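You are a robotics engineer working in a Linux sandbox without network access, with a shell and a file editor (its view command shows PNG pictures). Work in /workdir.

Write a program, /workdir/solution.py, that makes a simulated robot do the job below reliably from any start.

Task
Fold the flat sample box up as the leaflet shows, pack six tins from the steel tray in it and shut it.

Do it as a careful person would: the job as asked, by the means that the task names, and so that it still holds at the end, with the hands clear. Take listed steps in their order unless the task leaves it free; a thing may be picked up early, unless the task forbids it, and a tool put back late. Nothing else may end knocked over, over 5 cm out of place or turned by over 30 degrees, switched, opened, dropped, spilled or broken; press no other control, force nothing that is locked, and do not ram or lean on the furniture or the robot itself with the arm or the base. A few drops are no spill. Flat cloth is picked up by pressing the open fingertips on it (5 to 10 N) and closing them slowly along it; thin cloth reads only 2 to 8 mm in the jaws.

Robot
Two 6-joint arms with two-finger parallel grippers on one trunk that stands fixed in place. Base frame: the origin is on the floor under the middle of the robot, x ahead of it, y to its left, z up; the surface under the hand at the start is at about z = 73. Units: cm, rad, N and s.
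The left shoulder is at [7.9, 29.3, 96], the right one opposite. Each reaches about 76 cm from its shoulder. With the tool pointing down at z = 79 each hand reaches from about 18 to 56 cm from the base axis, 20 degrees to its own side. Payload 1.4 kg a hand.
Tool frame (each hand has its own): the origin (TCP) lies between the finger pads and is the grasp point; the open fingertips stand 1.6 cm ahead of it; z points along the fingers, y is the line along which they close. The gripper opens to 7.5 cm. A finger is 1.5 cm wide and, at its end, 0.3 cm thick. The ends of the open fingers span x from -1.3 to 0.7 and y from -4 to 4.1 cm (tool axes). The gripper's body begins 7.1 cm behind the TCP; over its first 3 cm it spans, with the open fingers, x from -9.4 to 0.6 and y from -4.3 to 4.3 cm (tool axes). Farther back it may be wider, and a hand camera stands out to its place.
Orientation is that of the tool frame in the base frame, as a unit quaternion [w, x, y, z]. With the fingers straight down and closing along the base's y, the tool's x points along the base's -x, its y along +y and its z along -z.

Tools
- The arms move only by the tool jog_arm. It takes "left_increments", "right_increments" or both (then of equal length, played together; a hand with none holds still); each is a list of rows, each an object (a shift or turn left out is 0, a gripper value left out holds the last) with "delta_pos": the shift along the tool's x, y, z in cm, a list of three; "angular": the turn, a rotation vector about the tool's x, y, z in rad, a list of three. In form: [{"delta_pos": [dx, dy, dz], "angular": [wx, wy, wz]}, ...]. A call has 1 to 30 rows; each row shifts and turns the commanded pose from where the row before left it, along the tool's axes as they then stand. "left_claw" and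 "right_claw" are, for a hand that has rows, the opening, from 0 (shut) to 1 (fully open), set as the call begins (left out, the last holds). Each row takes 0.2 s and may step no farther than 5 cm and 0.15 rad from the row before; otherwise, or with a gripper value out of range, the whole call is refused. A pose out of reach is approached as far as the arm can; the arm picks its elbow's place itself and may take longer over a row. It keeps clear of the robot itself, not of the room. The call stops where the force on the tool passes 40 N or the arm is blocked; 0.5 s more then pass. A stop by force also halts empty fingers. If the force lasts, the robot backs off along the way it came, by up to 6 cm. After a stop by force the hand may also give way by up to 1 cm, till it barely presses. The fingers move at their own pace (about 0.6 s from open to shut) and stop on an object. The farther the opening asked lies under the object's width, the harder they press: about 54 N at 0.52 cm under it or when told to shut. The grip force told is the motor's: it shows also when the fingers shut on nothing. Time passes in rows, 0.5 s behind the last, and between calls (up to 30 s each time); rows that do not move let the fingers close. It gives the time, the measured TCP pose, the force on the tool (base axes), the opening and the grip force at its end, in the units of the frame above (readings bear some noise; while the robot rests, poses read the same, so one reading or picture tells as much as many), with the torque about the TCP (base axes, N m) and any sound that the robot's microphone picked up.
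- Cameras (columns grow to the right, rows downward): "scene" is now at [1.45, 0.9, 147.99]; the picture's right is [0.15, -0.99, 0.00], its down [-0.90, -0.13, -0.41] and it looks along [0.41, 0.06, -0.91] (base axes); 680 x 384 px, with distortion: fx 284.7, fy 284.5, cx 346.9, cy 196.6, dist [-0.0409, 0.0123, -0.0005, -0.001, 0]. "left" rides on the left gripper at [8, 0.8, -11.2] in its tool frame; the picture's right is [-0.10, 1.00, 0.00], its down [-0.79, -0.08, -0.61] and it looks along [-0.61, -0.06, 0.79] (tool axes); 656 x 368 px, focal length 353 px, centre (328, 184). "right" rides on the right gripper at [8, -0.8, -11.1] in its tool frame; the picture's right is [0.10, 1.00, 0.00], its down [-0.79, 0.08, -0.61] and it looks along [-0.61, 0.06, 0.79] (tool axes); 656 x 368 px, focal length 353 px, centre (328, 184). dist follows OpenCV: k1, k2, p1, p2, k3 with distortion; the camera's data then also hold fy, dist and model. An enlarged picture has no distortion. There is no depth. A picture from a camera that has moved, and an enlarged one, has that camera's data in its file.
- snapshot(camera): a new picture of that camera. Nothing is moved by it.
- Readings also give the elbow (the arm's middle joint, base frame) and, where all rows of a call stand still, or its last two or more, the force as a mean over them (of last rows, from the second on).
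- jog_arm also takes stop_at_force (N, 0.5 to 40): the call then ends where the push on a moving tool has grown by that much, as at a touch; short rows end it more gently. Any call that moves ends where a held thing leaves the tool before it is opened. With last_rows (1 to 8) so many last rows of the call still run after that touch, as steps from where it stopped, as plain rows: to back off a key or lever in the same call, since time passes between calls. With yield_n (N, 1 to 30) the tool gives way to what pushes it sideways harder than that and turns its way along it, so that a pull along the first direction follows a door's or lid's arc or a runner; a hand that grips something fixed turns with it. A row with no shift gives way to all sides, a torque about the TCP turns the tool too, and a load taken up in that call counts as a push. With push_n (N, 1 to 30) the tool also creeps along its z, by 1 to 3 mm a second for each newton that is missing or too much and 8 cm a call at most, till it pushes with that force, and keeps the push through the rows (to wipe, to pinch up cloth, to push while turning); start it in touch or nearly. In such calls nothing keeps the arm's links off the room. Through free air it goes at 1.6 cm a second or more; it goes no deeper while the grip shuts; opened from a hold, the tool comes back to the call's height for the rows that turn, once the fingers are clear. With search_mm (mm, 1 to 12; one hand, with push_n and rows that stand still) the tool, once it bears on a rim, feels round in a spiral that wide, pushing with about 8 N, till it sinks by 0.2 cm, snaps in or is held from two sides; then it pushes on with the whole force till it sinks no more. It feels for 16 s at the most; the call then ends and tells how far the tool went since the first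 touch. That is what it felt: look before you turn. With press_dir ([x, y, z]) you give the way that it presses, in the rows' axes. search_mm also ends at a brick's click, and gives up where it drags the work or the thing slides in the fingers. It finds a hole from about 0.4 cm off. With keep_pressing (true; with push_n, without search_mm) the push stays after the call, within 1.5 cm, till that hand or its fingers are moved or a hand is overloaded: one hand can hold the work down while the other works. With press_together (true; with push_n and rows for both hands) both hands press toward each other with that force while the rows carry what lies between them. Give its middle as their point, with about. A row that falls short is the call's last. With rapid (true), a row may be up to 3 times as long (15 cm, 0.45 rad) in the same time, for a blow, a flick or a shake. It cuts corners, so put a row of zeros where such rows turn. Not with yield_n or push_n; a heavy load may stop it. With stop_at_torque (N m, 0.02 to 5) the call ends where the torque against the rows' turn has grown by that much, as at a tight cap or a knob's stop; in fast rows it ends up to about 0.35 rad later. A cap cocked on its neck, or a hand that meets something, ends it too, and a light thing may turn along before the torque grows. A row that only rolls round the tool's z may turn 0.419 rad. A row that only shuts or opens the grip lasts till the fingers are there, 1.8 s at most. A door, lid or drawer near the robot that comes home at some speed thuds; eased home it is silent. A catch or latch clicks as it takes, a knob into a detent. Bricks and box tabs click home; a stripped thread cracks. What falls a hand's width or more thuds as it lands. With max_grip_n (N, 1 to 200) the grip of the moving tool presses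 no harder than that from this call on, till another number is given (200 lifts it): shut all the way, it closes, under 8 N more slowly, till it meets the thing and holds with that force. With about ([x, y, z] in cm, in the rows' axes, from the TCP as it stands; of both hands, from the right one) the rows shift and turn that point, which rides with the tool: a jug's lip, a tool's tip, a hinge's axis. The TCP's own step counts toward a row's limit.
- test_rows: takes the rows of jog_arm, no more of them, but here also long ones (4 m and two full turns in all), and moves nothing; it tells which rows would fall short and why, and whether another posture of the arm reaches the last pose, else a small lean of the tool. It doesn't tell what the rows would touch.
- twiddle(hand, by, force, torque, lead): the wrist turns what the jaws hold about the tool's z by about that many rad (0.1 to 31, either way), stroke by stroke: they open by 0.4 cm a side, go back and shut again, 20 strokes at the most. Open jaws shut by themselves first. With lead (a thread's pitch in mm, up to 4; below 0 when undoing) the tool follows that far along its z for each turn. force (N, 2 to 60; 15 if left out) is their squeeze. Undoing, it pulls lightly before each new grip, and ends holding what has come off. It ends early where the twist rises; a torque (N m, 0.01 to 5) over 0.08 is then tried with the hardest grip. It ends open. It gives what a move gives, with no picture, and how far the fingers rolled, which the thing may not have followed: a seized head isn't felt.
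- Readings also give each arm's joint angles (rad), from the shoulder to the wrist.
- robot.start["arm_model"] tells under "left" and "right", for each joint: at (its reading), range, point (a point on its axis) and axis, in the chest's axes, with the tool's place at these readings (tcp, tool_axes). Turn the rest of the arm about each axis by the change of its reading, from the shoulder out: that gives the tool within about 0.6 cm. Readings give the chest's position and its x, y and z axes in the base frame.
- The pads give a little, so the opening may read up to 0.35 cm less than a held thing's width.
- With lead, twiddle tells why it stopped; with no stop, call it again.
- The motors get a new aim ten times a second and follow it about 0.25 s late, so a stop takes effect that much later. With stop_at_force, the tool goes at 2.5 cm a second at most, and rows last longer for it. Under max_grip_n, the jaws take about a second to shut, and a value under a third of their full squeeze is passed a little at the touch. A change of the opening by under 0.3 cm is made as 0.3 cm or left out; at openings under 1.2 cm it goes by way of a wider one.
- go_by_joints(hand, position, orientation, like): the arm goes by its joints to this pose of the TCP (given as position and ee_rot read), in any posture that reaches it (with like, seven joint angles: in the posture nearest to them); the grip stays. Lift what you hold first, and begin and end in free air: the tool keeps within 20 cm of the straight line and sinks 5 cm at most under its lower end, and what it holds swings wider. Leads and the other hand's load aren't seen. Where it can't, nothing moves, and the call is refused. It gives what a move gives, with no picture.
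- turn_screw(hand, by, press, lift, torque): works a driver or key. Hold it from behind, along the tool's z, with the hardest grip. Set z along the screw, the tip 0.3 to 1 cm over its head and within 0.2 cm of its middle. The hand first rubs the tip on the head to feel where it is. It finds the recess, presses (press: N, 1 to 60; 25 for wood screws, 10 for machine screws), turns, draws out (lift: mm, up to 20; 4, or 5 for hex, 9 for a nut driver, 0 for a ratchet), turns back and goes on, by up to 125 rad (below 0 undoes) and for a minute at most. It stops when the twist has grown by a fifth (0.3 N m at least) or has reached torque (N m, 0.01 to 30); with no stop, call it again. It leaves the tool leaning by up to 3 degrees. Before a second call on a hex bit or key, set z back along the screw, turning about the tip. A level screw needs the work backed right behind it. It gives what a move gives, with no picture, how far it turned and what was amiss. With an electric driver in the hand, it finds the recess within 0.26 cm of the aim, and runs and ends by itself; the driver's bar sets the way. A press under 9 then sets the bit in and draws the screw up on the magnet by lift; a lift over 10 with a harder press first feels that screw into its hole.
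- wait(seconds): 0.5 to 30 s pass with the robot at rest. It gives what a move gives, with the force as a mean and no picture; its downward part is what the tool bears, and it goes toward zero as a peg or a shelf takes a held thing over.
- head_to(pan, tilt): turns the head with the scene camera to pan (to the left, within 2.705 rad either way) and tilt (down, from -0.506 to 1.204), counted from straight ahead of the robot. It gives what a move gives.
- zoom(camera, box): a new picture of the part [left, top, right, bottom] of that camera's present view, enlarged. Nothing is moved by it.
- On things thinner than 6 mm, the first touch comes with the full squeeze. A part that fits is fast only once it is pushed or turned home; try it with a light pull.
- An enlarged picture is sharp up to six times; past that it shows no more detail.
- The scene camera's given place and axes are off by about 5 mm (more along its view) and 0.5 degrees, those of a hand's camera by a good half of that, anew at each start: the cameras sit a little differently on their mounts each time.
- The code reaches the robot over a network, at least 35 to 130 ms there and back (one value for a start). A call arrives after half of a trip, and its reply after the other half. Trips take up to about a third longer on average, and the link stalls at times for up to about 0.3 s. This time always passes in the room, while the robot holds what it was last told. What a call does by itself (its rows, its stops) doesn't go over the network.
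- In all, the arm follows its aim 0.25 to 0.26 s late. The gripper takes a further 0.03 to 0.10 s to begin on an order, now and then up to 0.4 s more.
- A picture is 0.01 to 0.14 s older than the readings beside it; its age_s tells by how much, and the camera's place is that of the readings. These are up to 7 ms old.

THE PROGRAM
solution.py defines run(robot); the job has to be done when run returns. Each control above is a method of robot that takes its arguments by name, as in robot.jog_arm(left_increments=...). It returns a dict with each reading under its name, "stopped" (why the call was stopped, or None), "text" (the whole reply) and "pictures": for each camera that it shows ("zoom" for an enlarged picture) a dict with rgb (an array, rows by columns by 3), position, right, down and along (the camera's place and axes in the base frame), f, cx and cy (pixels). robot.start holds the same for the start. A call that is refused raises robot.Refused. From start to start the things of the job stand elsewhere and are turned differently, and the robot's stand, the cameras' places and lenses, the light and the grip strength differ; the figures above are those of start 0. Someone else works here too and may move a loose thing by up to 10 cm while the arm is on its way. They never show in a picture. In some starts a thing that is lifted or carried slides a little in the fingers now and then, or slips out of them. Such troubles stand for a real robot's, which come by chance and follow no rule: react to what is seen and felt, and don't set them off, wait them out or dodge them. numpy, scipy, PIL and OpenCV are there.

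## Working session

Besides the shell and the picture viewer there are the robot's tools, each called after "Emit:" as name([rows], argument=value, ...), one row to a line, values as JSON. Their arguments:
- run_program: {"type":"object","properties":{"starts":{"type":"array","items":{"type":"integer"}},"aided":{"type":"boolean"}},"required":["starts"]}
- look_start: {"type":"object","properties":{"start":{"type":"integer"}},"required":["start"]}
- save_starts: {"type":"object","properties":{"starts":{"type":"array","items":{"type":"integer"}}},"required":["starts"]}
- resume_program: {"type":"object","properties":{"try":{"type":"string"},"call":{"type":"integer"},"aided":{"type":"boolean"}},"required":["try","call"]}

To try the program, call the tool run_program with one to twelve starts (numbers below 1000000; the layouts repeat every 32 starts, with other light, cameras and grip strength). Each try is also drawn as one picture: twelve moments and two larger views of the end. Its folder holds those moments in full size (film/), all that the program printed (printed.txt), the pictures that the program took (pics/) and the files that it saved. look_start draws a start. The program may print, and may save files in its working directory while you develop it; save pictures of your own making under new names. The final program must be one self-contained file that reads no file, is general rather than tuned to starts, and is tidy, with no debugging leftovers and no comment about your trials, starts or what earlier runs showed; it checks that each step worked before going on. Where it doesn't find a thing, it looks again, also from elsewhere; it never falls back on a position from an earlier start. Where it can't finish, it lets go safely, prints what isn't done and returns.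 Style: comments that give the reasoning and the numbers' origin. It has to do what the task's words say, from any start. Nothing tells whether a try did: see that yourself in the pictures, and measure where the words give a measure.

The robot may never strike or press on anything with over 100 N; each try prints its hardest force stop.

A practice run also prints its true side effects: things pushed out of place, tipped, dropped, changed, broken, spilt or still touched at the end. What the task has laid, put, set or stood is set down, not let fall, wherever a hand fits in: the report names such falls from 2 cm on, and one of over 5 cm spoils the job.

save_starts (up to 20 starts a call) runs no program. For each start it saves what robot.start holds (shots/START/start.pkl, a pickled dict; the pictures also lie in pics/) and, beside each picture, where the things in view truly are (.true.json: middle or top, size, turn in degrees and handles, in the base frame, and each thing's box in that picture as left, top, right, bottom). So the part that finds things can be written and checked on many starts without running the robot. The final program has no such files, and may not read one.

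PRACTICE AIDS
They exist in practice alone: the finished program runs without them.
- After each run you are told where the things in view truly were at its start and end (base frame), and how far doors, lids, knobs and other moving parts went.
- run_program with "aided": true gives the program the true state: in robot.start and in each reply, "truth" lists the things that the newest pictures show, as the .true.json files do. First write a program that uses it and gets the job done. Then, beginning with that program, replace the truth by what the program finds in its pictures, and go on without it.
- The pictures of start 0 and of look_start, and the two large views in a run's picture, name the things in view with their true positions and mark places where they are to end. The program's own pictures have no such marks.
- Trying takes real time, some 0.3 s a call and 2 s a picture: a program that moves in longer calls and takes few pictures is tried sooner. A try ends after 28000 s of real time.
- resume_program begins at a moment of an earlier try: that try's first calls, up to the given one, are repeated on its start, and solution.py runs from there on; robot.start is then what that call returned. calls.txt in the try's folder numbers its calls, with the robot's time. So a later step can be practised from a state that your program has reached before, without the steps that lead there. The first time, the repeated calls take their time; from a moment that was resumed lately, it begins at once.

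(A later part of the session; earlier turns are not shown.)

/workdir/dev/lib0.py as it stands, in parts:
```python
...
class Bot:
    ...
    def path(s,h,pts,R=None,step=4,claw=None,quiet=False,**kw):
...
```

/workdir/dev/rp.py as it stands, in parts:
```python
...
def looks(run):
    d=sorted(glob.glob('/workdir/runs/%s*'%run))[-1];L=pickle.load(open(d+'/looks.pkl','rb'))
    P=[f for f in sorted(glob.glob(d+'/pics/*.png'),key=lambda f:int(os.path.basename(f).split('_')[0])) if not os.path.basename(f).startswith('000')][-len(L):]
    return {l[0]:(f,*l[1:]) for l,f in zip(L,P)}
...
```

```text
While raising the far side: stopped in row 1 (right hand): the force on the tool passed its limit at 40 N (the readings are from after the stop); the commanded pose is now the measured one.
The box is folded, holds six tins and is shut.

start 109: the program ran to its end; ended at 1214 s after 790 calls; force stops 0; side effects: none; picture: runs/074_start109/film.png
truly, at the start (base frame, cm): flat sample box middle [47.1, -26.9, 73.1], turned -145.0 degrees; tin middle [42.1, 14.0, 74.5], turned -38.0 degrees; flat sample box inside top [47.2, -27.0, 73.3], turned -145.0 degrees; tin middle [52.7, 16.1, 74.5], turned 31.0 degrees; tin middle [37.9, 7.7, 74.5], turned -84.0 degrees; tin middle [46.4, 20.3, 74.5], turned 8.0 degrees; tin middle [48.5, 9.8, 74.5], turned -15.0 degrees; tin middle [44.2, 3.5, 74.5], turned -61.0 degrees; steel tray middle [45.3, 11.9, 73.6], turned -34.0 degrees; flat sample box inner wall middle [38.1, -14.1, 73.1], turned to -0.0 degrees (shut 90.0, open 0.0); flat sample box wall top middle [39.6, -16.4, 73.1], turned to -0.0 degrees (shut 90.0, open 0.0); flat sample box front wall middle [41.2, -18.6, 73.1], turned to -0.0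 degrees (shut 90.0, open 0.0); flat sample box right front ear middle [31.3, -25.5, 73.1], turned to -0.0 degrees (shut 90.0, open 0.0); flat sample box left front ear middle [51.1, -11.6, 73.1], turned to -0.0 degrees (shut 90.0, open 0.0); flat sample box right side middle [37.2, -33.9, 73.1], turned to 0.0 degrees (shut 90.0, open 0.0); flat sample box left side middle [57.0, -19.9, 73.1], turned to 0.0 degrees (shut 90.0, open 0.0)
truly, at the end (base frame, cm): flat sample box middle [42.0, -22.6, 73.1], turned -176.0 degrees; tin middle [42.5, -19.8, 74.4], turned -43.0 degrees; flat sample box inside top [42.0, -22.8, 73.3], turned -176.0 degrees; tin middle [47.0, -25.1, 74.4], turned -37.0 degrees; tin middle [36.2, -20.3, 74.4], turned 22.0 degrees; tin middle [41.9, -25.7, 74.4], turned 125.0 degrees; tin middle [47.1, -19.5, 74.4], turned -52.0 degrees; tin middle [36.6, -26.2, 74.4], turned 17.0 degrees; flat sample box right back ear middle [35.6, -30.4, 75.6], turned to 89.5 degrees (shut 90.0, open 0.0); flat sample box back wall middle [42.5, -30.4, 75.6], turned to 87.6 degrees (shut 90.0, open 0.0); flat sample box right lid wing middle [33.0, -23.7, 75.8], turned to 93.0 degrees (shut 90.0, open 0.0); flat sample box lid middle [42.1, -23.3, 77.7], turned to 95.0 degrees (shut 90.0, open 0.0); flat sample box right side middle [32.4, -23.2, 75.6], turned to 89.7 degrees (shut 90.0, open 0.0); flat sample box left lid wing middle [51.1, -22.5, 75.8], turned to 95.5 degrees (shut 90.0, open 0.0); flat sample box wall top middle [41.6, -15.3, 78.0], turned to 93.2 degrees (shut 90.0, open 0.0); flat sample box right front ear middle [34.8, -15.7, 75.6], turned to 89.6 degrees (shut 90.0, open 0.0)
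truly, parts that move: flat sample box inner wall turns from 90 (shut) to 0 (open) degrees: -0 at the start, -2.9 to 107.9 on the way, 87.2 at the end; flat sample box wall top turns from 90 (shut) to 0 (open) degrees: -0 at the start, -0.5 to 110.9 on the way, 93.2 at the end; flat sample box front wall turns from 90 (shut) to 0 (open) degrees: -0 at the start, -2.5 to 90.8 on the way, 89.5 at the end; flat sample box right front ear turns from 90 (shut) to 0 (open) degrees: -0 at the start, -8.6 to 141.8 on the way, 89.6 at the end; flat sample box left front ear turns from 90 (shut) to 0 (open) degrees: -0 at the start, -22.1 to 141.8 on the way, 89.6 at the end; flat sample box right side turns from 90 (shut) to 0 (open) degrees: 0 at the start, 0 to 140.3 on the way, 89.7 at the end; flat sample box left side turns from 90 (shut) to 0 (open) degrees: 0 at the start, 0 to 146.5 on the way, 89.7 at the end; flat sample box right back ear turns from 90 (shut) to 0 (open) degrees: 0 at the start, -8.9 to 172 on the way, 89.5 at the end
While packing the tins: a pose was out of reach.
The box is folded, holds six tins and is shut.

start 110: the program ran to its end; ended at 1278 s after 868 calls; force stops 0; side effects: none; picture: runs/074_start110/film.png
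truly, at the start (base frame, cm): flat sample box middle [45.2, -5.4, 73.1], turned 155.0 degrees; tin middle [44.6, 19.5, 74.5], turned -126.0 degrees; flat sample box inside top [45.1, -5.6, 73.3], turned 155.0 degrees; tin middle [52.1, 18.2, 74.5], turned -80.0 degrees; tin middle [45.8, 27.0, 74.5], turned -149.0 degrees; tin middle [60.8, 24.5, 74.5], turned -57.0 degrees; tin middle [53.3, 25.8, 74.5], turned -103.0 degrees; tin middle [59.6, 17.0, 74.5], turned -34.0 degrees; flat sample box right back ear middle [30.0, -9.6, 73.1], turned to 0.0 degrees (shut 90.0, open 0.0); flat sample box right side middle [34.2, -0.4, 73.1], turned to 0.0 degrees (shut 90.0, open 0.0); flat sample box right lid wing middle [26.8, -19.0, 73.1], turned to 0.0 degrees (shut 90.0, open 0.0); flat sample box back wall middle [41.0, -14.7, 73.1], turned to -0.0 degrees (shut 90.0, open 0.0); flat sample box right front ear middle [38.5, 8.9, 73.1], turned to -0.0 degrees (shut 90.0, open 0.0); flat sample box lid middle [37.0, -23.4, 73.1], turned to -0.0 degrees (shut 90.0, open 0.0); flat sample box front wall middle [49.4, 3.8, 73.1], turned to -0.0 degrees (shut 90.0, open 0.0); flat sample box wall top middle [50.6, 6.3, 73.1], turned to -0.0 degrees (shut 90.0, open 0.0)
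truly, at the end (base frame, cm): flat sample box middle [39.2, -22.0, 73.1], turned -180.0 degrees; tin middle [44.4, -25.0, 74.4], turned 111.0 degrees; flat sample box inside top [39.2, -22.2, 73.3], turned -180.0 degrees; tin middle [38.7, -25.4, 74.4], turned -79.0 degrees; tin middle [33.4, -25.3, 74.4], turned -136.0 degrees; tin middle [44.4, -19.0, 74.4], turned 165.0 degrees; tin middle [39.3, -19.7, 74.4], turned -168.0 degrees; tin middle [33.6, -19.5, 74.4], turned -152.0 degrees; flat sample box right back ear middle [32.3, -29.3, 75.6], turned to 91.8 degrees (shut 90.0, open 0.0); flat sample box back wall middle [39.2, -29.8, 75.6], turned to 87.8 degrees (shut 90.0, open 0.0); flat sample box lid middle [39.2, -22.7, 77.7], turned to 94.8 degrees (shut 90.0, open 0.0); flat sample box right lid wing middle [30.1, -22.5, 75.8], turned to 93.8 degrees (shut 90.0, open 0.0); flat sample box right side middle [29.5, -22.0, 75.6], turned to 89.8 degrees (shut 90.0, open 0.0); steel tray middle [52.7, 22.0, 73.6], turned -99.0 degrees; flat sample box left lid wing middle [48.2, -22.5, 75.8], turned to 96.4 degrees (shut 90.0, open 0.0); flat sample box left side middle [48.9, -22.0, 75.6], turned to 89.8 degrees (shut 90.0, open 0.0)
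truly, parts that move: flat sample box right back ear turns from 90 (shut) to 0 (open) degrees: 0 at the start, -19.5 to 172 on the way, 91.8 at the end; flat sample box right side turns from 90 (shut) to 0 (open) degrees: 0 at the start, 0 to 145.8 on the way, 89.8 at the end; flat sample box right lid wing turns from 90 (shut) to 0 (open) degrees: 0 at the start, 0 to 172 on the way, 93.8 at the end; flat sample box back wall turns from 90 (shut) to 0 (open) degrees: -0 at the start, -2.2 to 90.6 on the way, 87.8 at the end; flat sample box right front ear turns from 90 (shut) to 0 (open) degrees: -0 at the start, -19.3 to 142.7 on the way, 89.6 at the end; flat sample box lid turns from 90 (shut) to 0 (open) degrees: -0 at the start, -0.1 to 94.9 on the way, 94.8 at the end; flat sample box front wall turns from 90 (shut) to 0 (open) degrees: -0 at the start, -4 to 93.5 on the way, 89.4 at the end; flat sample box wall top turns from 90 (shut) to 0 (open) degrees: -0 at the start, -0.5 to 97.3 on the way, 89 at the end
The box is folded, holds six tins and is shut.

start 112: the program ran to its end; ended at 1453 s after 1086 calls; force stops 3, the hardest at 40 N; side effects: none; picture: runs/074_start112/film.png
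truly, at the start (base frame, cm): flat sample box middle [37.0, -8.8, 73.1], turned 172.0 degrees; tin middle [48.2, 33.6, 74.5], turned -41.0 degrees; flat sample box inside top [36.9, -9.0, 73.3], turned 172.0 degrees; tin middle [40.6, 32.7, 74.5], turned -87.0 degrees; tin middle [49.1, 26.1, 74.5], turned -18.0 degrees; tin middle [34.0, 24.2, 74.5], turned -110.0 degrees; tin middle [33.1, 31.8, 74.5], turned -133.0 degrees; tin middle [41.6, 25.1, 74.5], turned -64.0 degrees; flat sample box right front ear middle [26.4, 3.0, 73.1], turned to -0.0 degrees (shut 90.0, open 0.0); flat sample box right side middle [25.0, -7.1, 73.1], turned to 0.0 degrees (shut 90.0, open 0.0); flat sample box front wall middle [38.4, 1.2, 73.1], turned to -0.0 degrees (shut 90.0, open 0.0); flat sample box wall top middle [38.8, 4.0, 73.1], turned to -0.0 degrees (shut 90.0, open 0.0); flat sample box inner wall middle [39.2, 6.7, 73.1], turned to -0.0 degrees (shut 90.0, open 0.0); flat sample box right back ear middle [23.5, -17.1, 73.1], turned to 0.0 degrees (shut 90.0, open 0.0); flat sample box back wall middle [35.5, -18.9, 73.1], turned to -0.0 degrees (shut 90.0, open 0.0); steel tray middle [41.1, 28.9, 73.6], turned -83.0 degrees
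truly, at the end (base frame, cm): flat sample box middle [38.8, -23.3, 73.1], turned -178.0 degrees; tin middle [44.1, -26.0, 74.4], turned -12.0 degrees; flat sample box inside top [38.8, -23.5, 73.3], turned -178.0 degrees; tin middle [38.4, -26.5, 74.4], turned -160.0 degrees; tin middle [33.4, -26.8, 74.4], turned 31.0 degrees; tin middle [43.7, -20.2, 74.4], turned -53.0 degrees; tin middle [39.2, -21.2, 74.4], turned -138.0 degrees; tin middle [33.1, -20.8, 74.4], turned -84.0 degrees; flat sample box right back ear middle [32.2, -30.9, 75.6], turned to 89.7 degrees (shut 90.0, open 0.0); flat sample box back wall middle [39.1, -31.1, 75.6], turned to 87.7 degrees (shut 90.0, open 0.0); steel tray middle [41.1, 28.9, 73.6], turned -83.0 degrees; flat sample box right lid wing middle [29.7, -24.2, 75.8], turned to 93.4 degrees (shut 90.0, open 0.0); flat sample box lid middle [38.8, -24.0, 77.7], turned to 94.9 degrees (shut 90.0, open 0.0); flat sample box right side middle [29.1, -23.7, 75.6], turned to 89.7 degrees (shut 90.0, open 0.0); flat sample box left back ear middle [46.0, -30.4, 75.6], turned to 89.7 degrees (shut 90.0, open 0.0); flat sample box left lid wing middle [47.8, -23.4, 75.8], turned to 95.2 degrees (shut 90.0, open 0.0)
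truly, parts that move: flat sample box right front ear turns from 90 (shut) to 0 (open) degrees: -0 at the start, -16.8 to 142.1 on the way, 89.6 at the end; flat sample box right side turns from 90 (shut) to 0 (open) degrees: 0 at the start, 0 to 144.2 on the way, 89.7 at the end; flat sample box front wall turns from 90 (shut) to 0 (open) degrees: -0 at the start, -5.2 to 93.1 on the way, 89.4 at the end; flat sample box wall top turns from 90 (shut) to 0 (open) degrees: -0 at the start, -0.3 to 97.4 on the way, 91.5 at the end; flat sample box inner wall turns from 90 (shut) to 0 (open) degrees: -0 at the start, -0 to 119 on the way, 87.6 at the end; flat sample box right back ear turns from 90 (shut) to 0 (open) degrees: 0 at the start, -17 to 172 on the way, 89.7 at the end; flat sample box back wall turns from 90 (shut) to 0 (open) degrees: -0 at the start, -1 to 90.6 on the way, 87.7 at the end; flat sample box lid flap turns from 90 (shut) to 0 (open) degrees: 0 at the start, 0 to 112.1 on the way, 84.8 at the end
While raising the near side: stopped in row 1 (right hand): the force on the tool passed its limit at 40 N (the readings are from after the stop); the commanded pose is now the measured one.
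While raising the near side: stopped in row 1 (right hand): the force on the tool passed its limit at 40 N (the readings are from after the stop); the commanded pose is now the measured one.
While raising the near side: stopped in row 8 (right hand): the force on the tool passed its limit at 40 N (the readings are from after the stop); the commanded pose is now the measured one.
While pressing the far back ear home: nothing to press on.
While pressing the far back ear home: nothing to press on.
The box is folded, holds six tins and is shut.

start 116: the program ran to its end; ended at 1362 s after 892 calls; force stops 1, the hardest at 40 N; side effects: none; picture: runs/074_start116/film.png
truly, at the start (base frame, cm): flat sample box middle [54.5, -13.9, 73.1], turned 151.0 degrees; tin middle [53.2, 13.2, 74.5], turned -107.0 degrees; flat sample box inside top [54.5, -14.0, 73.3], turned 151.0 degrees; tin middle [52.1, 20.7, 74.5], turned -153.0 degrees; tin middle [60.7, 14.3, 74.5], turned -130.0 degrees; tin middle [59.6, 21.8, 74.5], turned -176.0 degrees; tin middle [58.6, 29.3, 74.5], turned 138.0 degrees; tin middle [51.1, 28.3, 74.5], turned 161.0 degrees; flat sample box right back ear middle [39.1, -16.8, 73.1], turned to 0.0 degrees (shut 90.0, open 0.0); flat sample box right side middle [44.0, -8.0, 73.1], turned to 0.0 degrees (shut 90.0, open 0.0); steel tray middle [55.9, 21.3, 73.6], turned -172.0 degrees; flat sample box right lid wing middle [35.1, -26.0, 73.1], turned to 0.0 degrees (shut 90.0, open 0.0); flat sample box right front ear middle [48.9, 1.0, 73.1], turned to -0.0 degrees (shut 90.0, open 0.0); flat sample box back wall middle [49.6, -22.7, 73.1], turned to -0.0 degrees (shut 90.0, open 0.0); flat sample box lid middle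 [44.9, -31.1, 73.1], turned to 0.0 degrees (shut 90.0, open 0.0); flat sample box front wall middle [59.5, -5.0, 73.1], turned to -0.0 degrees (shut 90.0, open 0.0)
truly, at the end (base frame, cm): flat sample box middle [43.4, -20.7, 73.1], turned -174.0 degrees; tin middle [48.6, -23.2, 74.4], turned 127.0 degrees; flat sample box inside top [43.4, -20.9, 73.3], turned -174.0 degrees; tin middle [43.0, -24.1, 74.4], turned 63.0 degrees; tin middle [38.3, -25.3, 74.4], turned 52.0 degrees; tin middle [48.8, -17.4, 74.4], turned 74.0 degrees; tin middle [43.3, -18.4, 74.4], turned 40.0 degrees; tin middle [37.6, -19.0, 74.4], turned 70.0 degrees; flat sample box right back ear middle [37.3, -28.7, 75.6], turned to 89.5 degrees (shut 90.0, open 0.0); flat sample box back wall middle [44.2, -28.4, 75.6], turned to 87.6 degrees (shut 90.0, open 0.0); flat sample box right lid wing middle [34.4, -22.1, 75.8], turned to 93.3 degrees (shut 90.0, open 0.0); flat sample box right side middle [33.8, -21.7, 75.6], turned to 89.7 degrees (shut 90.0, open 0.0); flat sample box lid middle [43.5, -21.4, 77.7], turned to 95.0 degrees (shut 90.0, open 0.0); flat sample box right front ear middle [36.0, -14.1, 75.6], turned to 89.6 degrees (shut 90.0, open 0.0); flat sample box left lid wing middle [52.4, -20.3, 75.8], turned to 96.0 degrees (shut 90.0, open 0.0); flat sample box wall top middle [42.7, -13.4, 78.0], turned to 92.2 degrees (shut 90.0, open 0.0)
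truly, parts that move: flat sample box right back ear turns from 90 (shut) to 0 (open) degrees: 0 at the start, -15 to 172 on the way, 89.5 at the end; flat sample box right side turns from 90 (shut) to 0 (open) degrees: 0 at the start, 0 to 143.4 on the way, 89.7 at the end; flat sample box right lid wing turns from 90 (shut) to 0 (open) degrees: 0 at the start, 0 to 171.2 on the way, 93.3 at the end; flat sample box right front ear turns from 90 (shut) to 0 (open) degrees: -0 at the start, -14.8 to 142.8 on the way, 89.6 at the end; flat sample box back wall turns from 90 (shut) to 0 (open) degrees: -0 at the start, -1.3 to 90.5 on the way, 87.6 at the end; flat sample box lid turns from 90 (shut) to 0 (open) degrees: 0 at the start, -0.1 to 95 on the way, 95 at the end; flat sample box front wall turns from 90 (shut) to 0 (open) degrees: -0 at the start, -2.1 to 93.8 on the way, 89.4 at the end; flat sample box lid flap turns from 90 (shut) to 0 (open) degrees: 0 at the start, 0 to 113.6 on the way, 84.7 at the end
While raising the far side: stopped in row 8 (right hand): the force on the tool passed its limit at 40 N (the readings are from after the stop); the commanded pose is now the measured one.
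The box is folded, holds six tins and is shut.

start 117: the program ran to its end; ended at 1065 s after 700 calls; force stops 0; side effects: none; picture: runs/074_start117/film.png
truly, at the start (base frame, cm): flat sample box middle [35.1, -16.9, 73.1], turned 158.0 degrees; tin middle [26.7, 20.3, 74.5], turned -149.0 degrees; flat sample box inside top [35.0, -17.1, 73.3], turned 158.0 degrees; tin middle [41.7, 17.8, 74.5], turned -57.0 degrees; tin middle [33.0, 11.5, 74.5], turned -80.0 degrees; tin middle [40.5, 10.3, 74.5], turned -34.0 degrees; tin middle [34.2, 19.1, 74.5], turned -103.0 degrees; tin middle [25.5, 12.8, 74.5], turned -126.0 degrees; flat sample box right front ear middle [27.8, -2.9, 73.1], turned to -0.0 degrees (shut 90.0, open 0.0); flat sample box front wall middle [39.0, -7.6, 73.1], turned to -0.0 degrees (shut 90.0, open 0.0); flat sample box wall top middle [40.0, -5.0, 73.1], turned to -0.0 degrees (shut 90.0, open 0.0); flat sample box right side middle [23.9, -12.3, 73.1], turned to 0.0 degrees (shut 90.0, open 0.0); flat sample box inner wall middle [41.1, -2.5, 73.1], turned to -0.0 degrees (shut 90.0, open 0.0); flat sample box right back ear middle [20.1, -21.7, 73.1], turned to 0.0 degrees (shut 90.0, open 0.0); flat sample box back wall middle [31.3, -26.3, 73.1], turned to -0.0 degrees (shut 90.0, open 0.0); flat sample box left front ear middle [50.2, -12.1, 73.1], turned to -0.0 degrees (shut 90.0, open 0.0)
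truly, at the end (base frame, cm): flat sample box middle [39.3, -22.9, 73.1], turned -176.0 degrees; tin middle [39.0, -20.8, 74.4], turned 153.0 degrees; flat sample box inside top [39.3, -23.0, 73.3], turned -176.0 degrees; tin middle [33.8, -26.9, 74.4], turned 27.0 degrees; tin middle [38.8, -26.1, 74.4], turned -28.0 degrees; tin middle [33.3, -20.7, 74.4], turned -98.0 degrees; tin middle [43.5, -19.7, 74.4], turned 113.0 degrees; tin middle [44.3, -25.6, 74.4], turned -153.0 degrees; flat sample box right back ear middle [32.8, -30.6, 75.6], turned to 91.0 degrees (shut 90.0, open 0.0); flat sample box back wall middle [39.8, -30.6, 75.6], turned to 87.7 degrees (shut 90.0, open 0.0); flat sample box right lid wing middle [30.3, -23.9, 75.8], turned to 95.1 degrees (shut 90.0, open 0.0); flat sample box lid middle [39.3, -23.6, 77.7], turned to 94.9 degrees (shut 90.0, open 0.0); flat sample box right side middle [29.6, -23.5, 75.6], turned to 89.8 degrees (shut 90.0, open 0.0); steel tray middle [33.6, 15.3, 73.6], turned -99.0 degrees; flat sample box left lid wing middle [48.3, -22.8, 75.8], turned to 95.1 degrees (shut 90.0, open 0.0); flat sample box left side middle [48.9, -22.2, 75.6], turned to 89.8 degrees (shut 90.0, open 0.0)
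truly, parts that move: flat sample box right front ear turns from 90 (shut) to 0 (open) degrees: -0 at the start, -19.6 to 142 on the way, 89.6 at the end; flat sample box front wall turns from 90 (shut) to 0 (open) degrees: -0 at the start, -1.3 to 93.3 on the way, 89.4 at the end; flat sample box wall top turns from 90 (shut) to 0 (open) degrees: -0 at the start, -0.4 to 99.1 on the way, 92.3 at the end; flat sample box right side turns from 90 (shut) to 0 (open) degrees: 0 at the start, 0 to 145.8 on the way, 89.8 at the end; flat sample box inner wall turns from 90 (shut) to 0 (open) degrees: -0 at the start, -0 to 110.2 on the way, 86.9 at the end; flat sample box right back ear turns from 90 (shut) to 0 (open) degrees: 0 at the start, -19.8 to 172 on the way, 91 at the end; flat sample box back wall turns from 90 (shut) to 0 (open) degrees: -0 at the start, -1.2 to 90.6 on the way, 87.7 at the end; flat sample box left front ear turns from 90 (shut) to 0 (open) degrees: -0 at the start, -21.6 to 140.1 on the way, 89.6 at the end
The box is folded, holds six tins and is shut.

start 122: the program ran to its end; ended at 1301 s after 910 calls; force stops 1, the hardest at 40 N; side effects: none; picture: runs/074_start122/film.png
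truly, at the start (base frame, cm): flat sample box middle [49.3, -24.7, 73.1], turned 176.0 degrees; tin middle [54.6, 11.7, 74.5], turned -65.0 degrees; tin middle [64.9, 8.6, 74.5], turned 4.0 degrees; tin middle [61.2, 15.3, 74.5], turned -19.0 degrees; tin middle [51.5, 1.4, 74.5], turned -88.0 degrees; tin middle [58.2, 5.0, 74.5], turned -42.0 degrees; tin middle [47.9, 8.0, 74.5], turned -111.0 degrees; flat sample box right front ear middle [37.9, -13.7, 73.1], turned to -0.0 degrees (shut 90.0, open 0.0); flat sample box right side middle [37.2, -23.9, 73.1], turned to 0.0 degrees (shut 90.0, open 0.0); flat sample box front wall middle [50.0, -14.6, 73.1], turned to -0.0 degrees (shut 90.0, open 0.0); flat sample box wall top middle [50.1, -11.9, 73.1], turned to -0.0 degrees (shut 90.0, open 0.0); flat sample box inner wall middle [50.3, -9.1, 73.1], turned to -0.0 degrees (shut 90.0, open 0.0); flat sample box right back ear middle [36.5, -34.0, 73.1], turned to 0.0 degrees (shut 90.0, open 0.0); flat sample box back wall middle [48.6, -34.8, 73.1], turned to -0.0 degrees (shut 90.0, open 0.0); flat sample box left front ear middle [62.0, -15.3, 73.1], turned to -0.0 degrees (shut 90.0, open 0.0); flat sample box right lid wing middle [36.9, -44.0, 73.1], turned to 0.0 degrees (shut 90.0, open 0.0)
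truly, at the end (base frame, cm): flat sample box middle [40.9, -20.6, 73.1], turned -172.0 degrees; tin middle [46.4, -22.5, 74.4], turned -73.0 degrees; flat sample box inside top [41.0, -20.7, 73.3], turned -172.0 degrees; tin middle [41.3, -23.8, 74.4], turned -162.0 degrees; tin middle [35.6, -24.8, 74.4], turned -134.0 degrees; tin middle [45.9, -17.0, 74.4], turned -119.0 degrees; tin middle [35.4, -19.4, 74.4], turned 178.0 degrees; tin middle [40.7, -18.0, 74.4], turned 101.0 degrees; flat sample box right back ear middle [35.1, -28.8, 75.6], turned to 89.6 degrees (shut 90.0, open 0.0); flat sample box back wall middle [42.0, -28.3, 75.6], turned to 87.6 degrees (shut 90.0, open 0.0); flat sample box right lid wing middle [32.0, -22.3, 75.8], turned to 93.6 degrees (shut 90.0, open 0.0); flat sample box right side middle [31.4, -21.9, 75.6], turned to 89.7 degrees (shut 90.0, open 0.0); flat sample box lid middle [41.0, -21.3, 77.7], turned to 95.0 degrees (shut 90.0, open 0.0); flat sample box left lid wing middle [50.0, -19.8, 75.8], turned to 93.5 degrees (shut 90.0, open 0.0); flat sample box right front ear middle [33.3, -14.2, 75.6], turned to 89.6 degrees (shut 90.0, open 0.0); flat sample box wall top middle [39.9, -13.3, 78.0], turned to 93.9 degrees (shut 90.0, open 0.0)
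truly, parts that move: flat sample box right front ear turns from 90 (shut) to 0 (open) degrees: -0 at the start, -17.4 to 145.5 on the way, 89.6 at the end; flat sample box right side turns from 90 (shut) to 0 (open) degrees: 0 at the start, 0 to 144.8 on the way, 89.7 at the end; flat sample box front wall turns from 90 (shut) to 0 (open) degrees: -0 at the start, -4.1 to 94.2 on the way, 89.4 at the end; flat sample box wall top turns from 90 (shut) to 0 (open) degrees: -0 at the start, -0.4 to 97.3 on the way, 93.9 at the end; flat sample box inner wall turns from 90 (shut) to 0 (open) degrees: -0 at the start, -0 to 108.8 on the way, 85.3 at the end; flat sample box right back ear turns from 90 (shut) to 0 (open) degrees: 0 at the start, -17.6 to 172 on the way, 89.6 at the end; flat sample box back wall turns from 90 (shut) to 0 (open) degrees: -0 at the start, -1.5 to 90.5 on the way, 87.6 at the end; flat sample box left front ear turns from 90 (shut) to 0 (open) degrees: -0 at the start, -23.6 to 142.9 on the way, 89.6 at the end
While raising the near side: stopped in row 2 (right hand): the force on the tool passed its limit at 40 N (the readings are from after the stop); the commanded pose is now the measured one.
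While doubling the front wall: the ears block the inner wall.
While packing the tins: a tin is not where it was.
While packing the tins: a tin is not where it was.
The box is folded, holds six tins and is shut.

start 123: the program ran to its end; ended at 1502 s after 991 calls; force stops 2, the hardest at 56 N; side effects: none; picture: runs/074_start123/film.png
truly, at the start (base frame, cm): flat sample box middle [51.1, -23.6, 73.1], turned 152.0 degrees; tin middle [64.8, 7.8, 74.5], turned 13.0 degrees; flat sample box inside top [51.0, -23.8, 73.3], turned 152.0 degrees; tin middle [54.1, 8.8, 74.5], turned 36.0 degrees; tin middle [55.1, 19.5, 74.5], turned 105.0 degrees; tin middle [58.9, 2.9, 74.5], turned -10.0 degrees; tin middle [59.9, 13.6, 74.5], turned 59.0 degrees; tin middle [49.2, 14.6, 74.5], turned 82.0 degrees; flat sample box right side middle [40.4, -18.0, 73.1], turned to 0.0 degrees (shut 90.0, open 0.0); flat sample box right back ear middle [35.7, -26.9, 73.1], turned to 0.0 degrees (shut 90.0, open 0.0); flat sample box right front ear middle [45.2, -8.9, 73.1], turned to -0.0 degrees (shut 90.0, open 0.0); flat sample box right lid wing middle [31.9, -36.2, 73.1], turned to 0.0 degrees (shut 90.0, open 0.0); flat sample box back wall middle [46.3, -32.6, 73.1], turned to -0.0 degrees (shut 90.0, open 0.0); flat sample box front wall middle [55.8, -14.7, 73.1], turned to -0.0 degrees (shut 90.0, open 0.0); flat sample box wall top middle [57.1, -12.2, 73.1], turned to -0.0 degrees (shut 90.0, open 0.0); flat sample box lid middle [41.9, -41.1, 73.1], turned to -0.0 degrees (shut 90.0, open 0.0)
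truly, at the end (base frame, cm): flat sample box middle [42.1, -22.4, 73.1], turned -179.0 degrees; tin middle [47.1, -25.2, 74.4], turned 13.0 degrees; flat sample box inside top [42.1, -22.5, 73.3], turned -179.0 degrees; tin middle [41.6, -25.5, 74.4], turned -73.0 degrees; tin middle [36.9, -25.8, 74.4], turned -113.0 degrees; tin middle [47.4, -18.9, 74.4], turned 99.0 degrees; tin middle [42.2, -19.9, 74.4], turned -77.0 degrees; tin middle [36.7, -19.9, 74.4], turned -170.0 degrees; flat sample box right back ear middle [35.4, -29.9, 75.6], turned to 89.6 degrees (shut 90.0, open 0.0); flat sample box back wall middle [42.3, -30.1, 75.6], turned to 87.6 degrees (shut 90.0, open 0.0); flat sample box right lid wing middle [33.0, -23.0, 75.8], turned to 91.6 degrees (shut 90.0, open 0.0); flat sample box right side middle [32.5, -22.6, 75.6], turned to 89.7 degrees (shut 90.0, open 0.0); flat sample box lid middle [42.2, -23.1, 77.7], turned to 95.0 degrees (shut 90.0, open 0.0); flat sample box left back ear middle [49.2, -29.6, 75.6], turned to 89.6 degrees (shut 90.0, open 0.0); flat sample box right front ear middle [35.2, -15.2, 75.6], turned to 89.6 degrees (shut 90.0, open 0.0); flat sample box left lid wing middle [51.3, -22.7, 75.8], turned to 92.0 degrees (shut 90.0, open 0.0)
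truly, parts that move: flat sample box right side turns from 90 (shut) to 0 (open) degrees: 0 at the start, 0 to 138.4 on the way, 89.7 at the end; flat sample box right back ear turns from 90 (shut) to 0 (open) degrees: 0 at the start, -8.8 to 172 on the way, 89.6 at the end; flat sample box right front ear turns from 90 (shut) to 0 (open) degrees: -0 at the start, -8.8 to 142.4 on the way, 89.6 at the end; flat sample box right lid wing turns from 90 (shut) to 0 (open) degrees: 0 at the start, -0.1 to 167.3 on the way, 91.6 at the end; flat sample box back wall turns from 90 (shut) to 0 (open) degrees: -0 at the start, -1.9 to 90.6 on the way, 87.6 at the end; flat sample box front wall turns from 90 (shut) to 0 (open) degrees: -0 at the start, -2.6 to 93.1 on the way, 89.4 at the end; flat sample box wall top turns from 90 (shut) to 0 (open) degrees: -0 at the start, -0.4 to 92.8 on the way, 88 at the end; flat sample box lid turns from 90 (shut) to 0 (open) degrees: -0 at the start, -0.1 to 95.1 on the way, 95 at the end
While raising the far side: stopped in row 8 (right hand): the force on the tool passed its limit at 40 N (the readings are from after the stop); the commanded pose is now the measured one.
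While folding the far wing in: stopped in row 10 (right hand): the force on the tool passed its limit at 56 N (the readings are from after the stop); the commanded pose is now the measured one.
The box is folded, holds six tins and is shut.

start 126: the program ran to its end; ended at 1187 s after 797 calls; force stops 0; side effects: none; picture: runs/074_start126/film.png
truly, at the start (base frame, cm): flat sample box middle [44.4, -30.2, 73.1], turned -171.0 degrees; tin middle [44.9, -1.3, 74.5], turned -25.0 degrees; flat sample box inside top [44.4, -30.3, 73.3], turned -171.0 degrees; tin middle [37.3, -1.3, 74.5], turned -71.0 degrees; tin middle [44.9, 6.3, 74.5], turned -48.0 degrees; tin middle [37.3, 6.3, 74.5], turned -94.0 degrees; tin middle [29.7, 6.3, 74.5], turned -140.0 degrees; tin middle [29.7, -1.3, 74.5], turned -117.0 degrees; flat sample box right front ear middle [30.8, -21.9, 73.1], turned to -0.0 degrees (shut 90.0, open 0.0); flat sample box wall top middle [42.4, -17.4, 73.1], turned to -0.0 degrees (shut 90.0, open 0.0); flat sample box front wall middle [42.8, -20.2, 73.1], turned to -0.0 degrees (shut 90.0, open 0.0); flat sample box inner wall middle [41.9, -14.7, 73.1], turned to -0.0 degrees (shut 90.0, open 0.0); flat sample box right side middle [32.4, -32.1, 73.1], turned to 0.0 degrees (shut 90.0, open 0.0); flat sample box left front ear middle [54.7, -18.2, 73.1], turned to -0.0 degrees (shut 90.0, open 0.0); flat sample box right back ear middle [34.0, -42.0, 73.1], turned to 0.0 degrees (shut 90.0, open 0.0); steel tray middle [37.3, 2.5, 73.6], turned -90.0 degrees
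truly, at the end (base frame, cm): flat sample box middle [40.5, -18.3, 73.1], turned -179.0 degrees; tin middle [35.0, -22.0, 74.4], turned -159.0 degrees; tin middle [35.1, -16.1, 74.4], turned 79.0 degrees; tin middle [46.1, -15.8, 74.4], turned -109.0 degrees; tin middle [40.6, -16.0, 74.4], turned 125.0 degrees; flat sample box right back ear middle [33.7, -25.8, 75.6], turned to 89.5 degrees (shut 90.0, open 0.0); flat sample box back wall middle [40.6, -26.1, 75.6], turned to 88.1 degrees (shut 90.0, open 0.0); flat sample box lid middle [40.5, -19.0, 77.7], turned to 94.6 degrees (shut 90.0, open 0.0); flat sample box right lid wing middle [31.4, -18.9, 75.8], turned to 93.1 degrees (shut 90.0, open 0.0); flat sample box right side middle [30.9, -18.5, 75.6], turned to 89.6 degrees (shut 90.0, open 0.0); flat sample box left lid wing middle [49.6, -18.6, 75.8], turned to 94.2 degrees (shut 90.0, open 0.0); flat sample box left side middle [50.2, -18.2, 75.6], turned to 89.6 degrees (shut 90.0, open 0.0); flat sample box wall top middle [40.4, -11.0, 78.0], turned to 92.7 degrees (shut 90.0, open 0.0); flat sample box right front ear middle [33.7, -11.1, 75.6], turned to 89.6 degrees (shut 90.0, open 0.0); flat sample box lid flap middle [40.4, -11.8, 75.4], turned to 85.2 degrees (shut 90.0, open 0.0); flat sample box inner wall middle [40.4, -11.4, 75.6], turned to 86.5 degrees (shut 90.0, open 0.0)
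truly, parts that move: flat sample box right front ear turns from 90 (shut) to 0 (open) degrees: -0 at the start, -16.1 to 141.3 on the way, 89.6 at the end; flat sample box wall top turns from 90 (shut) to 0 (open) degrees: -0 at the start, -0.6 to 97.6 on the way, 92.7 at the end; flat sample box front wall turns from 90 (shut) to 0 (open) degrees: -0 at the start, -2.1 to 93.9 on the way, 89.4 at the end; flat sample box inner wall turns from 90 (shut) to 0 (open) degrees: -0 at the start, -0 to 109.4 on the way, 86.5 at the end; flat sample box right side turns from 90 (shut) to 0 (open) degrees: 0 at the start, 0 to 143.8 on the way, 89.6 at the end; flat sample box left front ear turns from 90 (shut) to 0 (open) degrees: -0 at the start, -23.8 to 138.3 on the way, 89.6 at the end; flat sample box right back ear turns from 90 (shut) to 0 (open) degrees: 0 at the start, -16.4 to 171.9 on the way, 89.5 at the end; flat sample box right lid wing turns from 90 (shut) to 0 (open) degrees: 0 at the start, 0 to 170.3 on the way, 93.1 at the end
While doubling the front wall: the ears block the inner wall.
The box is folded, holds six tins and is shut.

start 127: the program ran to its end; ended at 1246 s after 842 calls; force stops 0; side effects: none; picture: runs/074_start127/film.png
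truly, at the start (base frame, cm): flat sample box middle [48.8, -10.2, 73.1], turned 153.0 degrees; tin middle [49.2, 23.0, 74.5], turned -159.0 degrees; flat sample box inside top [48.7, -10.4, 73.3], turned 153.0 degrees; tin middle [59.9, 23.6, 74.5], turned -136.0 degrees; tin middle [54.3, 28.7, 74.5], turned 178.0 degrees; tin middle [60.5, 12.9, 74.5], turned -67.0 degrees; tin middle [54.9, 18.0, 74.5], turned -113.0 degrees; tin middle [65.6, 18.6, 74.5], turned -90.0 degrees; flat sample box right back ear middle [33.4, -13.6, 73.1], turned to 0.0 degrees (shut 90.0, open 0.0); flat sample box right side middle [38.0, -4.6, 73.1], turned to 0.0 degrees (shut 90.0, open 0.0); flat sample box right lid wing middle [29.7, -22.9, 73.1], turned to 0.0 degrees (shut 90.0, open 0.0); flat sample box back wall middle [44.1, -19.2, 73.1], turned to -0.0 degrees (shut 90.0, open 0.0); flat sample box right front ear middle [42.8, 4.4, 73.1], turned to -0.0 degrees (shut 90.0, open 0.0); flat sample box lid middle [39.7, -27.7, 73.1], turned to -0.0 degrees (shut 90.0, open 0.0); flat sample box front wall middle [53.4, -1.2, 73.1], turned to -0.0 degrees (shut 90.0, open 0.0); flat sample box wall top middle [54.7, 1.2, 73.1], turned to -0.0 degrees (shut 90.0, open 0.0)
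truly, at the end (base frame, cm): flat sample box middle [40.8, -19.8, 73.1], turned -175.0 degrees; tin middle [35.4, -24.3, 74.4], turned -46.0 degrees; tin middle [45.3, -16.5, 74.4], turned -90.0 degrees; tin middle [40.5, -17.7, 74.4], turned -148.0 degrees; tin middle [34.7, -18.0, 74.4], turned 160.0 degrees; flat sample box right back ear middle [34.6, -27.7, 75.6], turned to 89.5 degrees (shut 90.0, open 0.0); flat sample box back wall middle [41.5, -27.5, 75.6], turned to 88.0 degrees (shut 90.0, open 0.0); flat sample box lid middle [40.9, -20.4, 77.7], turned to 94.6 degrees (shut 90.0, open 0.0); flat sample box right lid wing middle [31.8, -21.0, 75.8], turned to 93.3 degrees (shut 90.0, open 0.0); flat sample box right side middle [31.2, -20.6, 75.6], turned to 89.6 degrees (shut 90.0, open 0.0); flat sample box left lid wing middle [49.9, -19.5, 75.8], turned to 94.3 degrees (shut 90.0, open 0.0); flat sample box left side middle [50.5, -19.0, 75.6], turned to 89.7 degrees (shut 90.0, open 0.0); flat sample box wall top middle [40.2, -12.4, 78.0], turned to 93.2 degrees (shut 90.0, open 0.0); flat sample box right front ear middle [33.5, -13.0, 75.6], turned to 89.6 degrees (shut 90.0, open 0.0); flat sample box lid flap middle [40.3, -13.3, 75.4], turned to 85.2 degrees (shut 90.0, open 0.0); flat sample box inner wall middle [40.2, -12.8, 75.6], turned to 86.0 degrees (shut 90.0, open 0.0)
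truly, parts that move: flat sample box right back ear turns from 90 (shut) to 0 (open) degrees: 0 at the start, -13.3 to 172 on the way, 89.5 at the end; flat sample box right side turns from 90 (shut) to 0 (open) degrees: 0 at the start, 0 to 142.5 on the way, 89.6 at the end; flat sample box right lid wing turns from 90 (shut) to 0 (open) degrees: 0 at the start, 0 to 171.3 on the way, 93.3 at the end; flat sample box back wall turns from 90 (shut) to 0 (open) degrees: -0 at the start, -1.2 to 90.5 on the way, 88 at the end; flat sample box right front ear turns from 90 (shut) to 0 (open) degrees: -0 at the start, -13 to 143.1 on the way, 89.6 at the end; flat sample box lid turns from 90 (shut) to 0 (open) degrees: -0 at the start, -0.1 to 94.6 on the way, 94.6 at the end; flat sample box front wall turns from 90 (shut) to 0 (open) degrees: -0 at the start, -3.2 to 93.4 on the way, 89.4 at the end; flat sample box wall top turns from 90 (shut) to 0 (open) degrees: -0 at the start, -0.5 to 97.5 on the way, 93.2 at the end
The box is folded, holds six tins and is shut.
```

```bash
cd /workdir; cp -r dev/src dev/src_bak_074; ls runs/074_start126 runs/074_start126/film; python3 - <<'E'
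from PIL import Image
print(Image.open('/workdir/runs/074_start126/film.png').size)
E
for r in runs/074_*; do echo $r $(grep -c . $r/log.txt) $(grep END $r/log.txt) $(grep TINS $r/log.txt | tail -1 | cut -c1-200); done
```

```text
runs/074_start126:
calls.txt
film
film.png
log.txt
looks.pkl
pics
printed.txt
snap.pkl
solution.py

runs/074_start126/film:
00_0s.png
01_40s.png
02_88s.png
03_141s.png
04_218s.png
05_343s.png
06_514s.png
07_607s.png
08_755s.png
09_930s.png
10_1071s.png
11_1187s.png
(1280, 1000)
runs/074_start100 943 840 END real=2403 840 TINS 6 edge 34.8 tray 48,18,95 stand ['74,-49,97,1'] loose 0 packed ['-0.3,2.2', '5.7,2.2', '5.2,-3.7', '-5.8,2.3', '-5.8,-3.3', '-0.4,-3.5']
runs/074_start103 1009 900 END real=2423 900 TINS 6 edge 35.0 tray 53,16,27 stand ['73,-45,96,5'] loose 0 packed ['5.5,2.6', '5.3,-3.3', '-5.6,-3.2', '0.1,2.1', '-5.7,2.5', '-0.5,-3.7']
runs/074_start109 891 790 END real=2095 790 TINS 6 edge 29.0 tray 45,11,56 stand ['66,-56,95,-5'] loose 0 packed ['-5.6,-3.2', '4.9,-2.8', '-5.6,2.5', '0.5,2.8', '5.2,2.7', '-0.2,-3.1']
runs/074_start110 969 868 END real=2327 868 TINS 6 edge 29.8 tray 53,23,171 stand ['65,-40,93,12'] loose 0 packed ['-0.2,2.7', '-5.7,-3.3', '5.3,3.0', '5.2,-3.0', '-5.5,2.5', '-0.4,-3.4']
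runs/074_start112 1214 1086 END real=2470 1086 TINS 6 edge 21.0 tray 42,29,8 stand ['56,-51,94,8'] loose 0 packed ['5.2,-2.7', '-0.4,-3.1', '-5.5,-3.1', '-5.5,2.7', '0.0,2.7', '5.1,2.9']
runs/074_start116 1003 892 END real=2325 892 TINS 6 edge 34.0 tray 56,21,97 stand ['71,-39,96,10'] loose 0 packed ['4.9,-3.0', '-5.6,2.4', '-0.1,2.5', '-5.6,-3.9', '-0.7,-3.2', '5.7,2.8']
runs/074_start117 791 700 END real=1867 700 TINS 6 edge 19.2 tray 33,16,172 stand ['58,-59,93,-0'] loose 0 packed ['-0.4,2.5', '4.5,2.9', '-5.7,2.6', '-5.7,-3.5', '-0.7,-3.0', '4.9,-2.9']
runs/074_start122 1021 910 END real=2331 910 TINS 6 edge 29.5 tray 57,8,28 stand ['67,-63,95,-17'] loose 0 packed ['5.1,-2.6', '-0.0,-3.2', '0.1,2.6', '-5.8,-3.3', '5.4,2.9', '-5.6,2.6']
runs/074_start123 1112 991 END real=2660 991 TINS 6 edge 35.5 tray 58,12,131 stand ['71,-60,97,-7'] loose 0 packed ['5.4,3.3', '-5.2,2.6', '4.9,-2.8', '0.2,2.5', '-0.5,-3.1', '-5.3,-3.6']
runs/074_start126 891 797 END real=2117 797 TINS 6 edge 24.0 tray 37,2,180 stand ['62,-61,93,-12'] loose 0 packed ['5.4,-3.6', '5.7,2.4', '-5.4,2.4', '0.1,2.3', '-5.5,-3.5', '-0.2,-3.7']
runs/074_start127 947 842 END real=2155 842 TINS 6 edge 33.8 tray 57,21,138 stand ['74,-32,94,17'] loose 0 packed ['-5.8,2.3', '4.7,2.9', '-0.2,2.2', '5.2,-2.9', '-5.7,-4.0', '-0.5,-3.5']
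runs/074_start98 1057 945 END real=2465 945 TINS 6 edge 24.5 tray 44,30,46 stand ['62,-49,93,6'] loose 0 packed ['5.0,-3.1', '5.5,2.6', '-5.6,-3.2', '0.1,2.5', '-0.4,-3.0', '-5.5,2.5']
```

View /workdir/runs/074_start126/film.png

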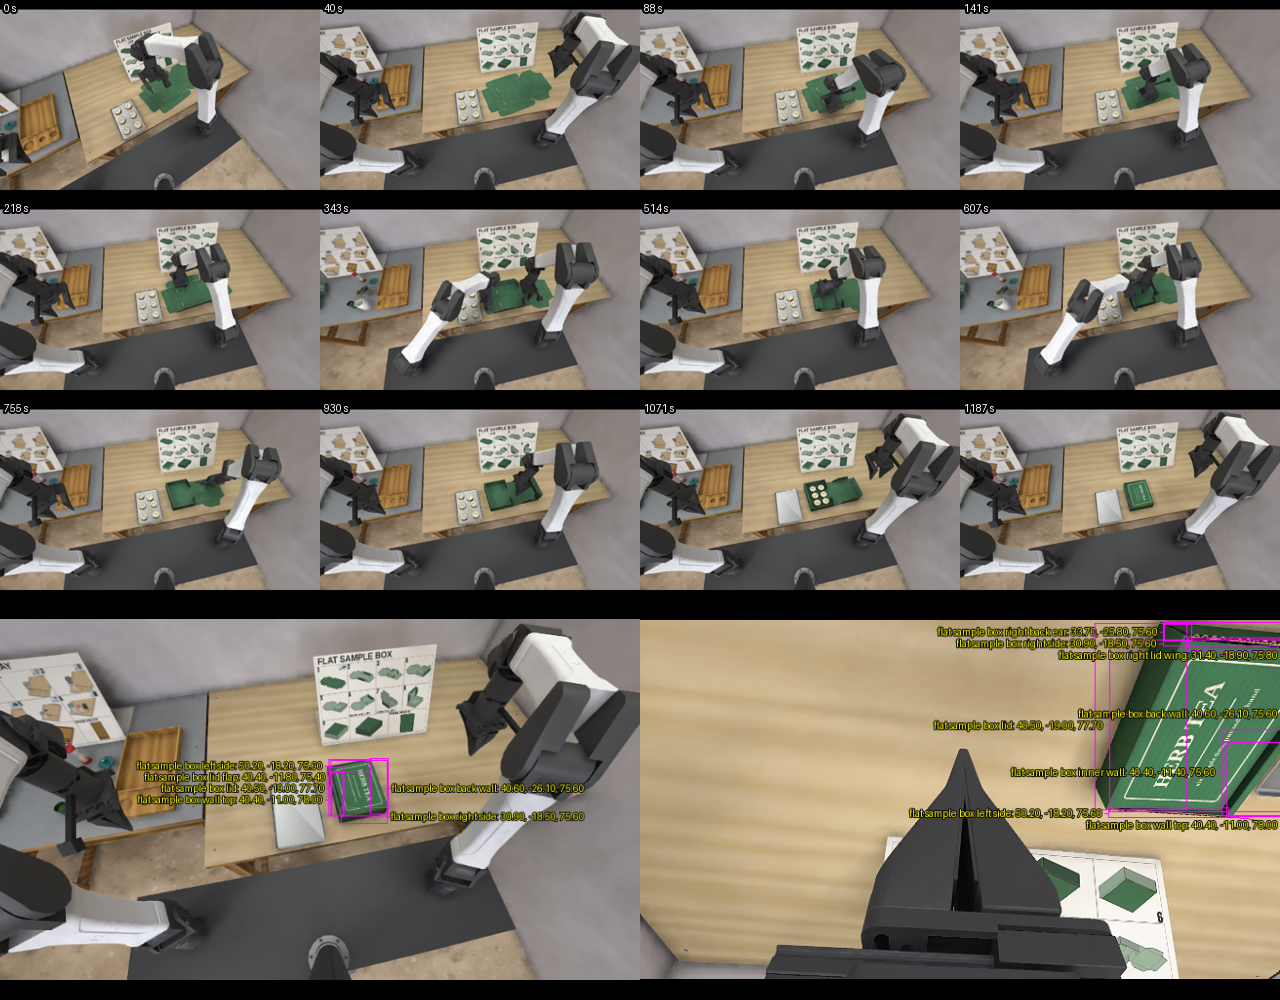

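```bash
cd /workdir; python3 - <<'E'
import glob,os,cv2,numpy as np
ims=[]
for r in sorted(glob.glob('runs/074_*')):
    p=sorted(glob.glob(r+'/pics/*.png'),key=lambda f:int(os.path.basename(f).split('_')[0]))[-1]
    im=cv2.imread(p);im=cv2.resize(im,(320,int(320*im.shape[0]/im.shape[1])));c=np.zeros((330,320,3),np.uint8);c[:min(330,im.shape[0])]=im[:330]
    cv2.putText(c,r[-8:],(5,20),0,0.6,(0,255,255),2);ims.append(c)
cv2.imwrite('/tmp/ends.png',np.vstack([np.hstack(ims[i:i+4]) for i in range(0,12,4)]))
E
grep TROUBLE runs/074_*/log.txt | cut -c1-260; cat dev/l.sh dev/g.sh
```

```text
runs/074_start100/log.txt:335 TROUBLE the ears block the inner wall ['double_front', 'roll_front', 'roll']
runs/074_start100/log.txt:638 TROUBLE a tin is not where it was ['pack', 'pass_on', 'take_tin']
runs/074_start103/log.txt:141 TROUBLE stopped in row 1 (right hand): the force on the tool passed its limit at 40 N (the readings are from after the stop); the commanded pose is now the measured one ['raise_side', 'fold_in_jaws', 'pinch', 'bear', 'play']
runs/074_start109/log.txt:681 TROUBLE a pose was out of reach ['pack', 'set_tin', 'set_jaws', 'play']
runs/074_start112/log.txt:51 TROUBLE stopped in row 1 (right hand): the force on the tool passed its limit at 40 N (the readings are from after the stop); the commanded pose is now the measured one ['raise_side', 'fold_in_jaws', 'pinch', 'bear', 'play']
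runs/074_start112/log.txt:67 TROUBLE stopped in row 1 (right hand): the force on the tool passed its limit at 40 N (the readings are from after the stop); the commanded pose is now the measured one ['raise_side', 'fold_in_jaws', 'pinch', 'bear', 'play']
runs/074_start112/log.txt:121 TROUBLE stopped in row 8 (right hand): the force on the tool passed its limit at 40 N (the readings are from after the stop); the commanded pose is now the measured one ['raise_side', 'fold_in_jaws', 'pinch', 'bear', 'play']
runs/074_start112/log.txt:751 TROUBLE nothing to press on ['flatten_ear', 'hold', 'bear_down']
runs/074_start112/log.txt:768 TROUBLE nothing to press on ['flatten_ear', 'hold', 'bear_down']
runs/074_start116/log.txt:139 TROUBLE stopped in row 8 (right hand): the force on the tool passed its limit at 40 N (the readings are from after the stop); the commanded pose is now the measured one ['raise_side', 'fold_in_jaws', 'pinch', 'bear', 'play']
runs/074_start122/log.txt:59 TROUBLE stopped in row 2 (right hand): the force on the tool passed its limit at 40 N (the readings are from after the stop); the commanded pose is now the measured one ['raise_side', 'fold_in_jaws', 'pinch', 'bear', 'play']
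runs/074_start122/log.txt:387 TROUBLE the ears block the inner wall ['double_front', 'roll_front', 'roll']
runs/074_start122/log.txt:681 TROUBLE a tin is not where it was ['pack', 'pass_on', 'take_tin']
runs/074_start122/log.txt:772 TROUBLE a tin is not where it was ['pack', 'take_tin']
runs/074_start123/log.txt:133 TROUBLE stopped in row 8 (right hand): the force on the tool passed its limit at 40 N (the readings are from after the stop); the commanded pose is now the measured one ['raise_side', 'fold_in_jaws', 'pinch', 'bear', 'play']
runs/074_start123/log.txt:534 TROUBLE stopped in row 10 (right hand): the force on the tool passed its limit at 56 N (the readings are from after the stop); the commanded pose is now the measured one ['fold_in_jaws', 'pinch', 'bear', 'play']
runs/074_start126/log.txt:356 TROUBLE the ears block the inner wall ['double_front', 'roll_front', 'roll']
runs/074_start98/log.txt:384 TROUBLE the ears block the inner wall ['double_front', 'roll_front', 'roll']
runs/074_start98/log.txt:723 TROUBLE a tin is not where it was ['pack', 'take_tin']
#!/bin/bash
W=260 /workdir/dev/g.sh $1 ${2:-0} ${3:-99999} "${4:-.}" | sed -E "s/ (far|near)(B|W|F)?=[-0-9\/]*//g; s/ (front|rim|inner)=[-0-9\/]*//g; s/ M [-0-9.,]*//; s/ near wing.*far wing=[0-9]*//; s/ w 0.0 [0-9]*//; s/ tip / /" | cut -c1-150
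#!/bin/bash
# dev/g.sh RUN [from] [to] [regex]
d=/workdir/runs/$1; [ -d $d ] || d=$(ls -d /workdir/runs/$1* | tail -1); awk -v a=${2:-0} -v b=${3:-99999} '$1>=a&&$1<=b' $d/log.txt | grep -E "${4:-PLAN|LOOK|SURVEY|UNSURE|TEXT|TROUBLE|CAL|BAD|TINS|END}" | cut -c1-${W:-220}
```

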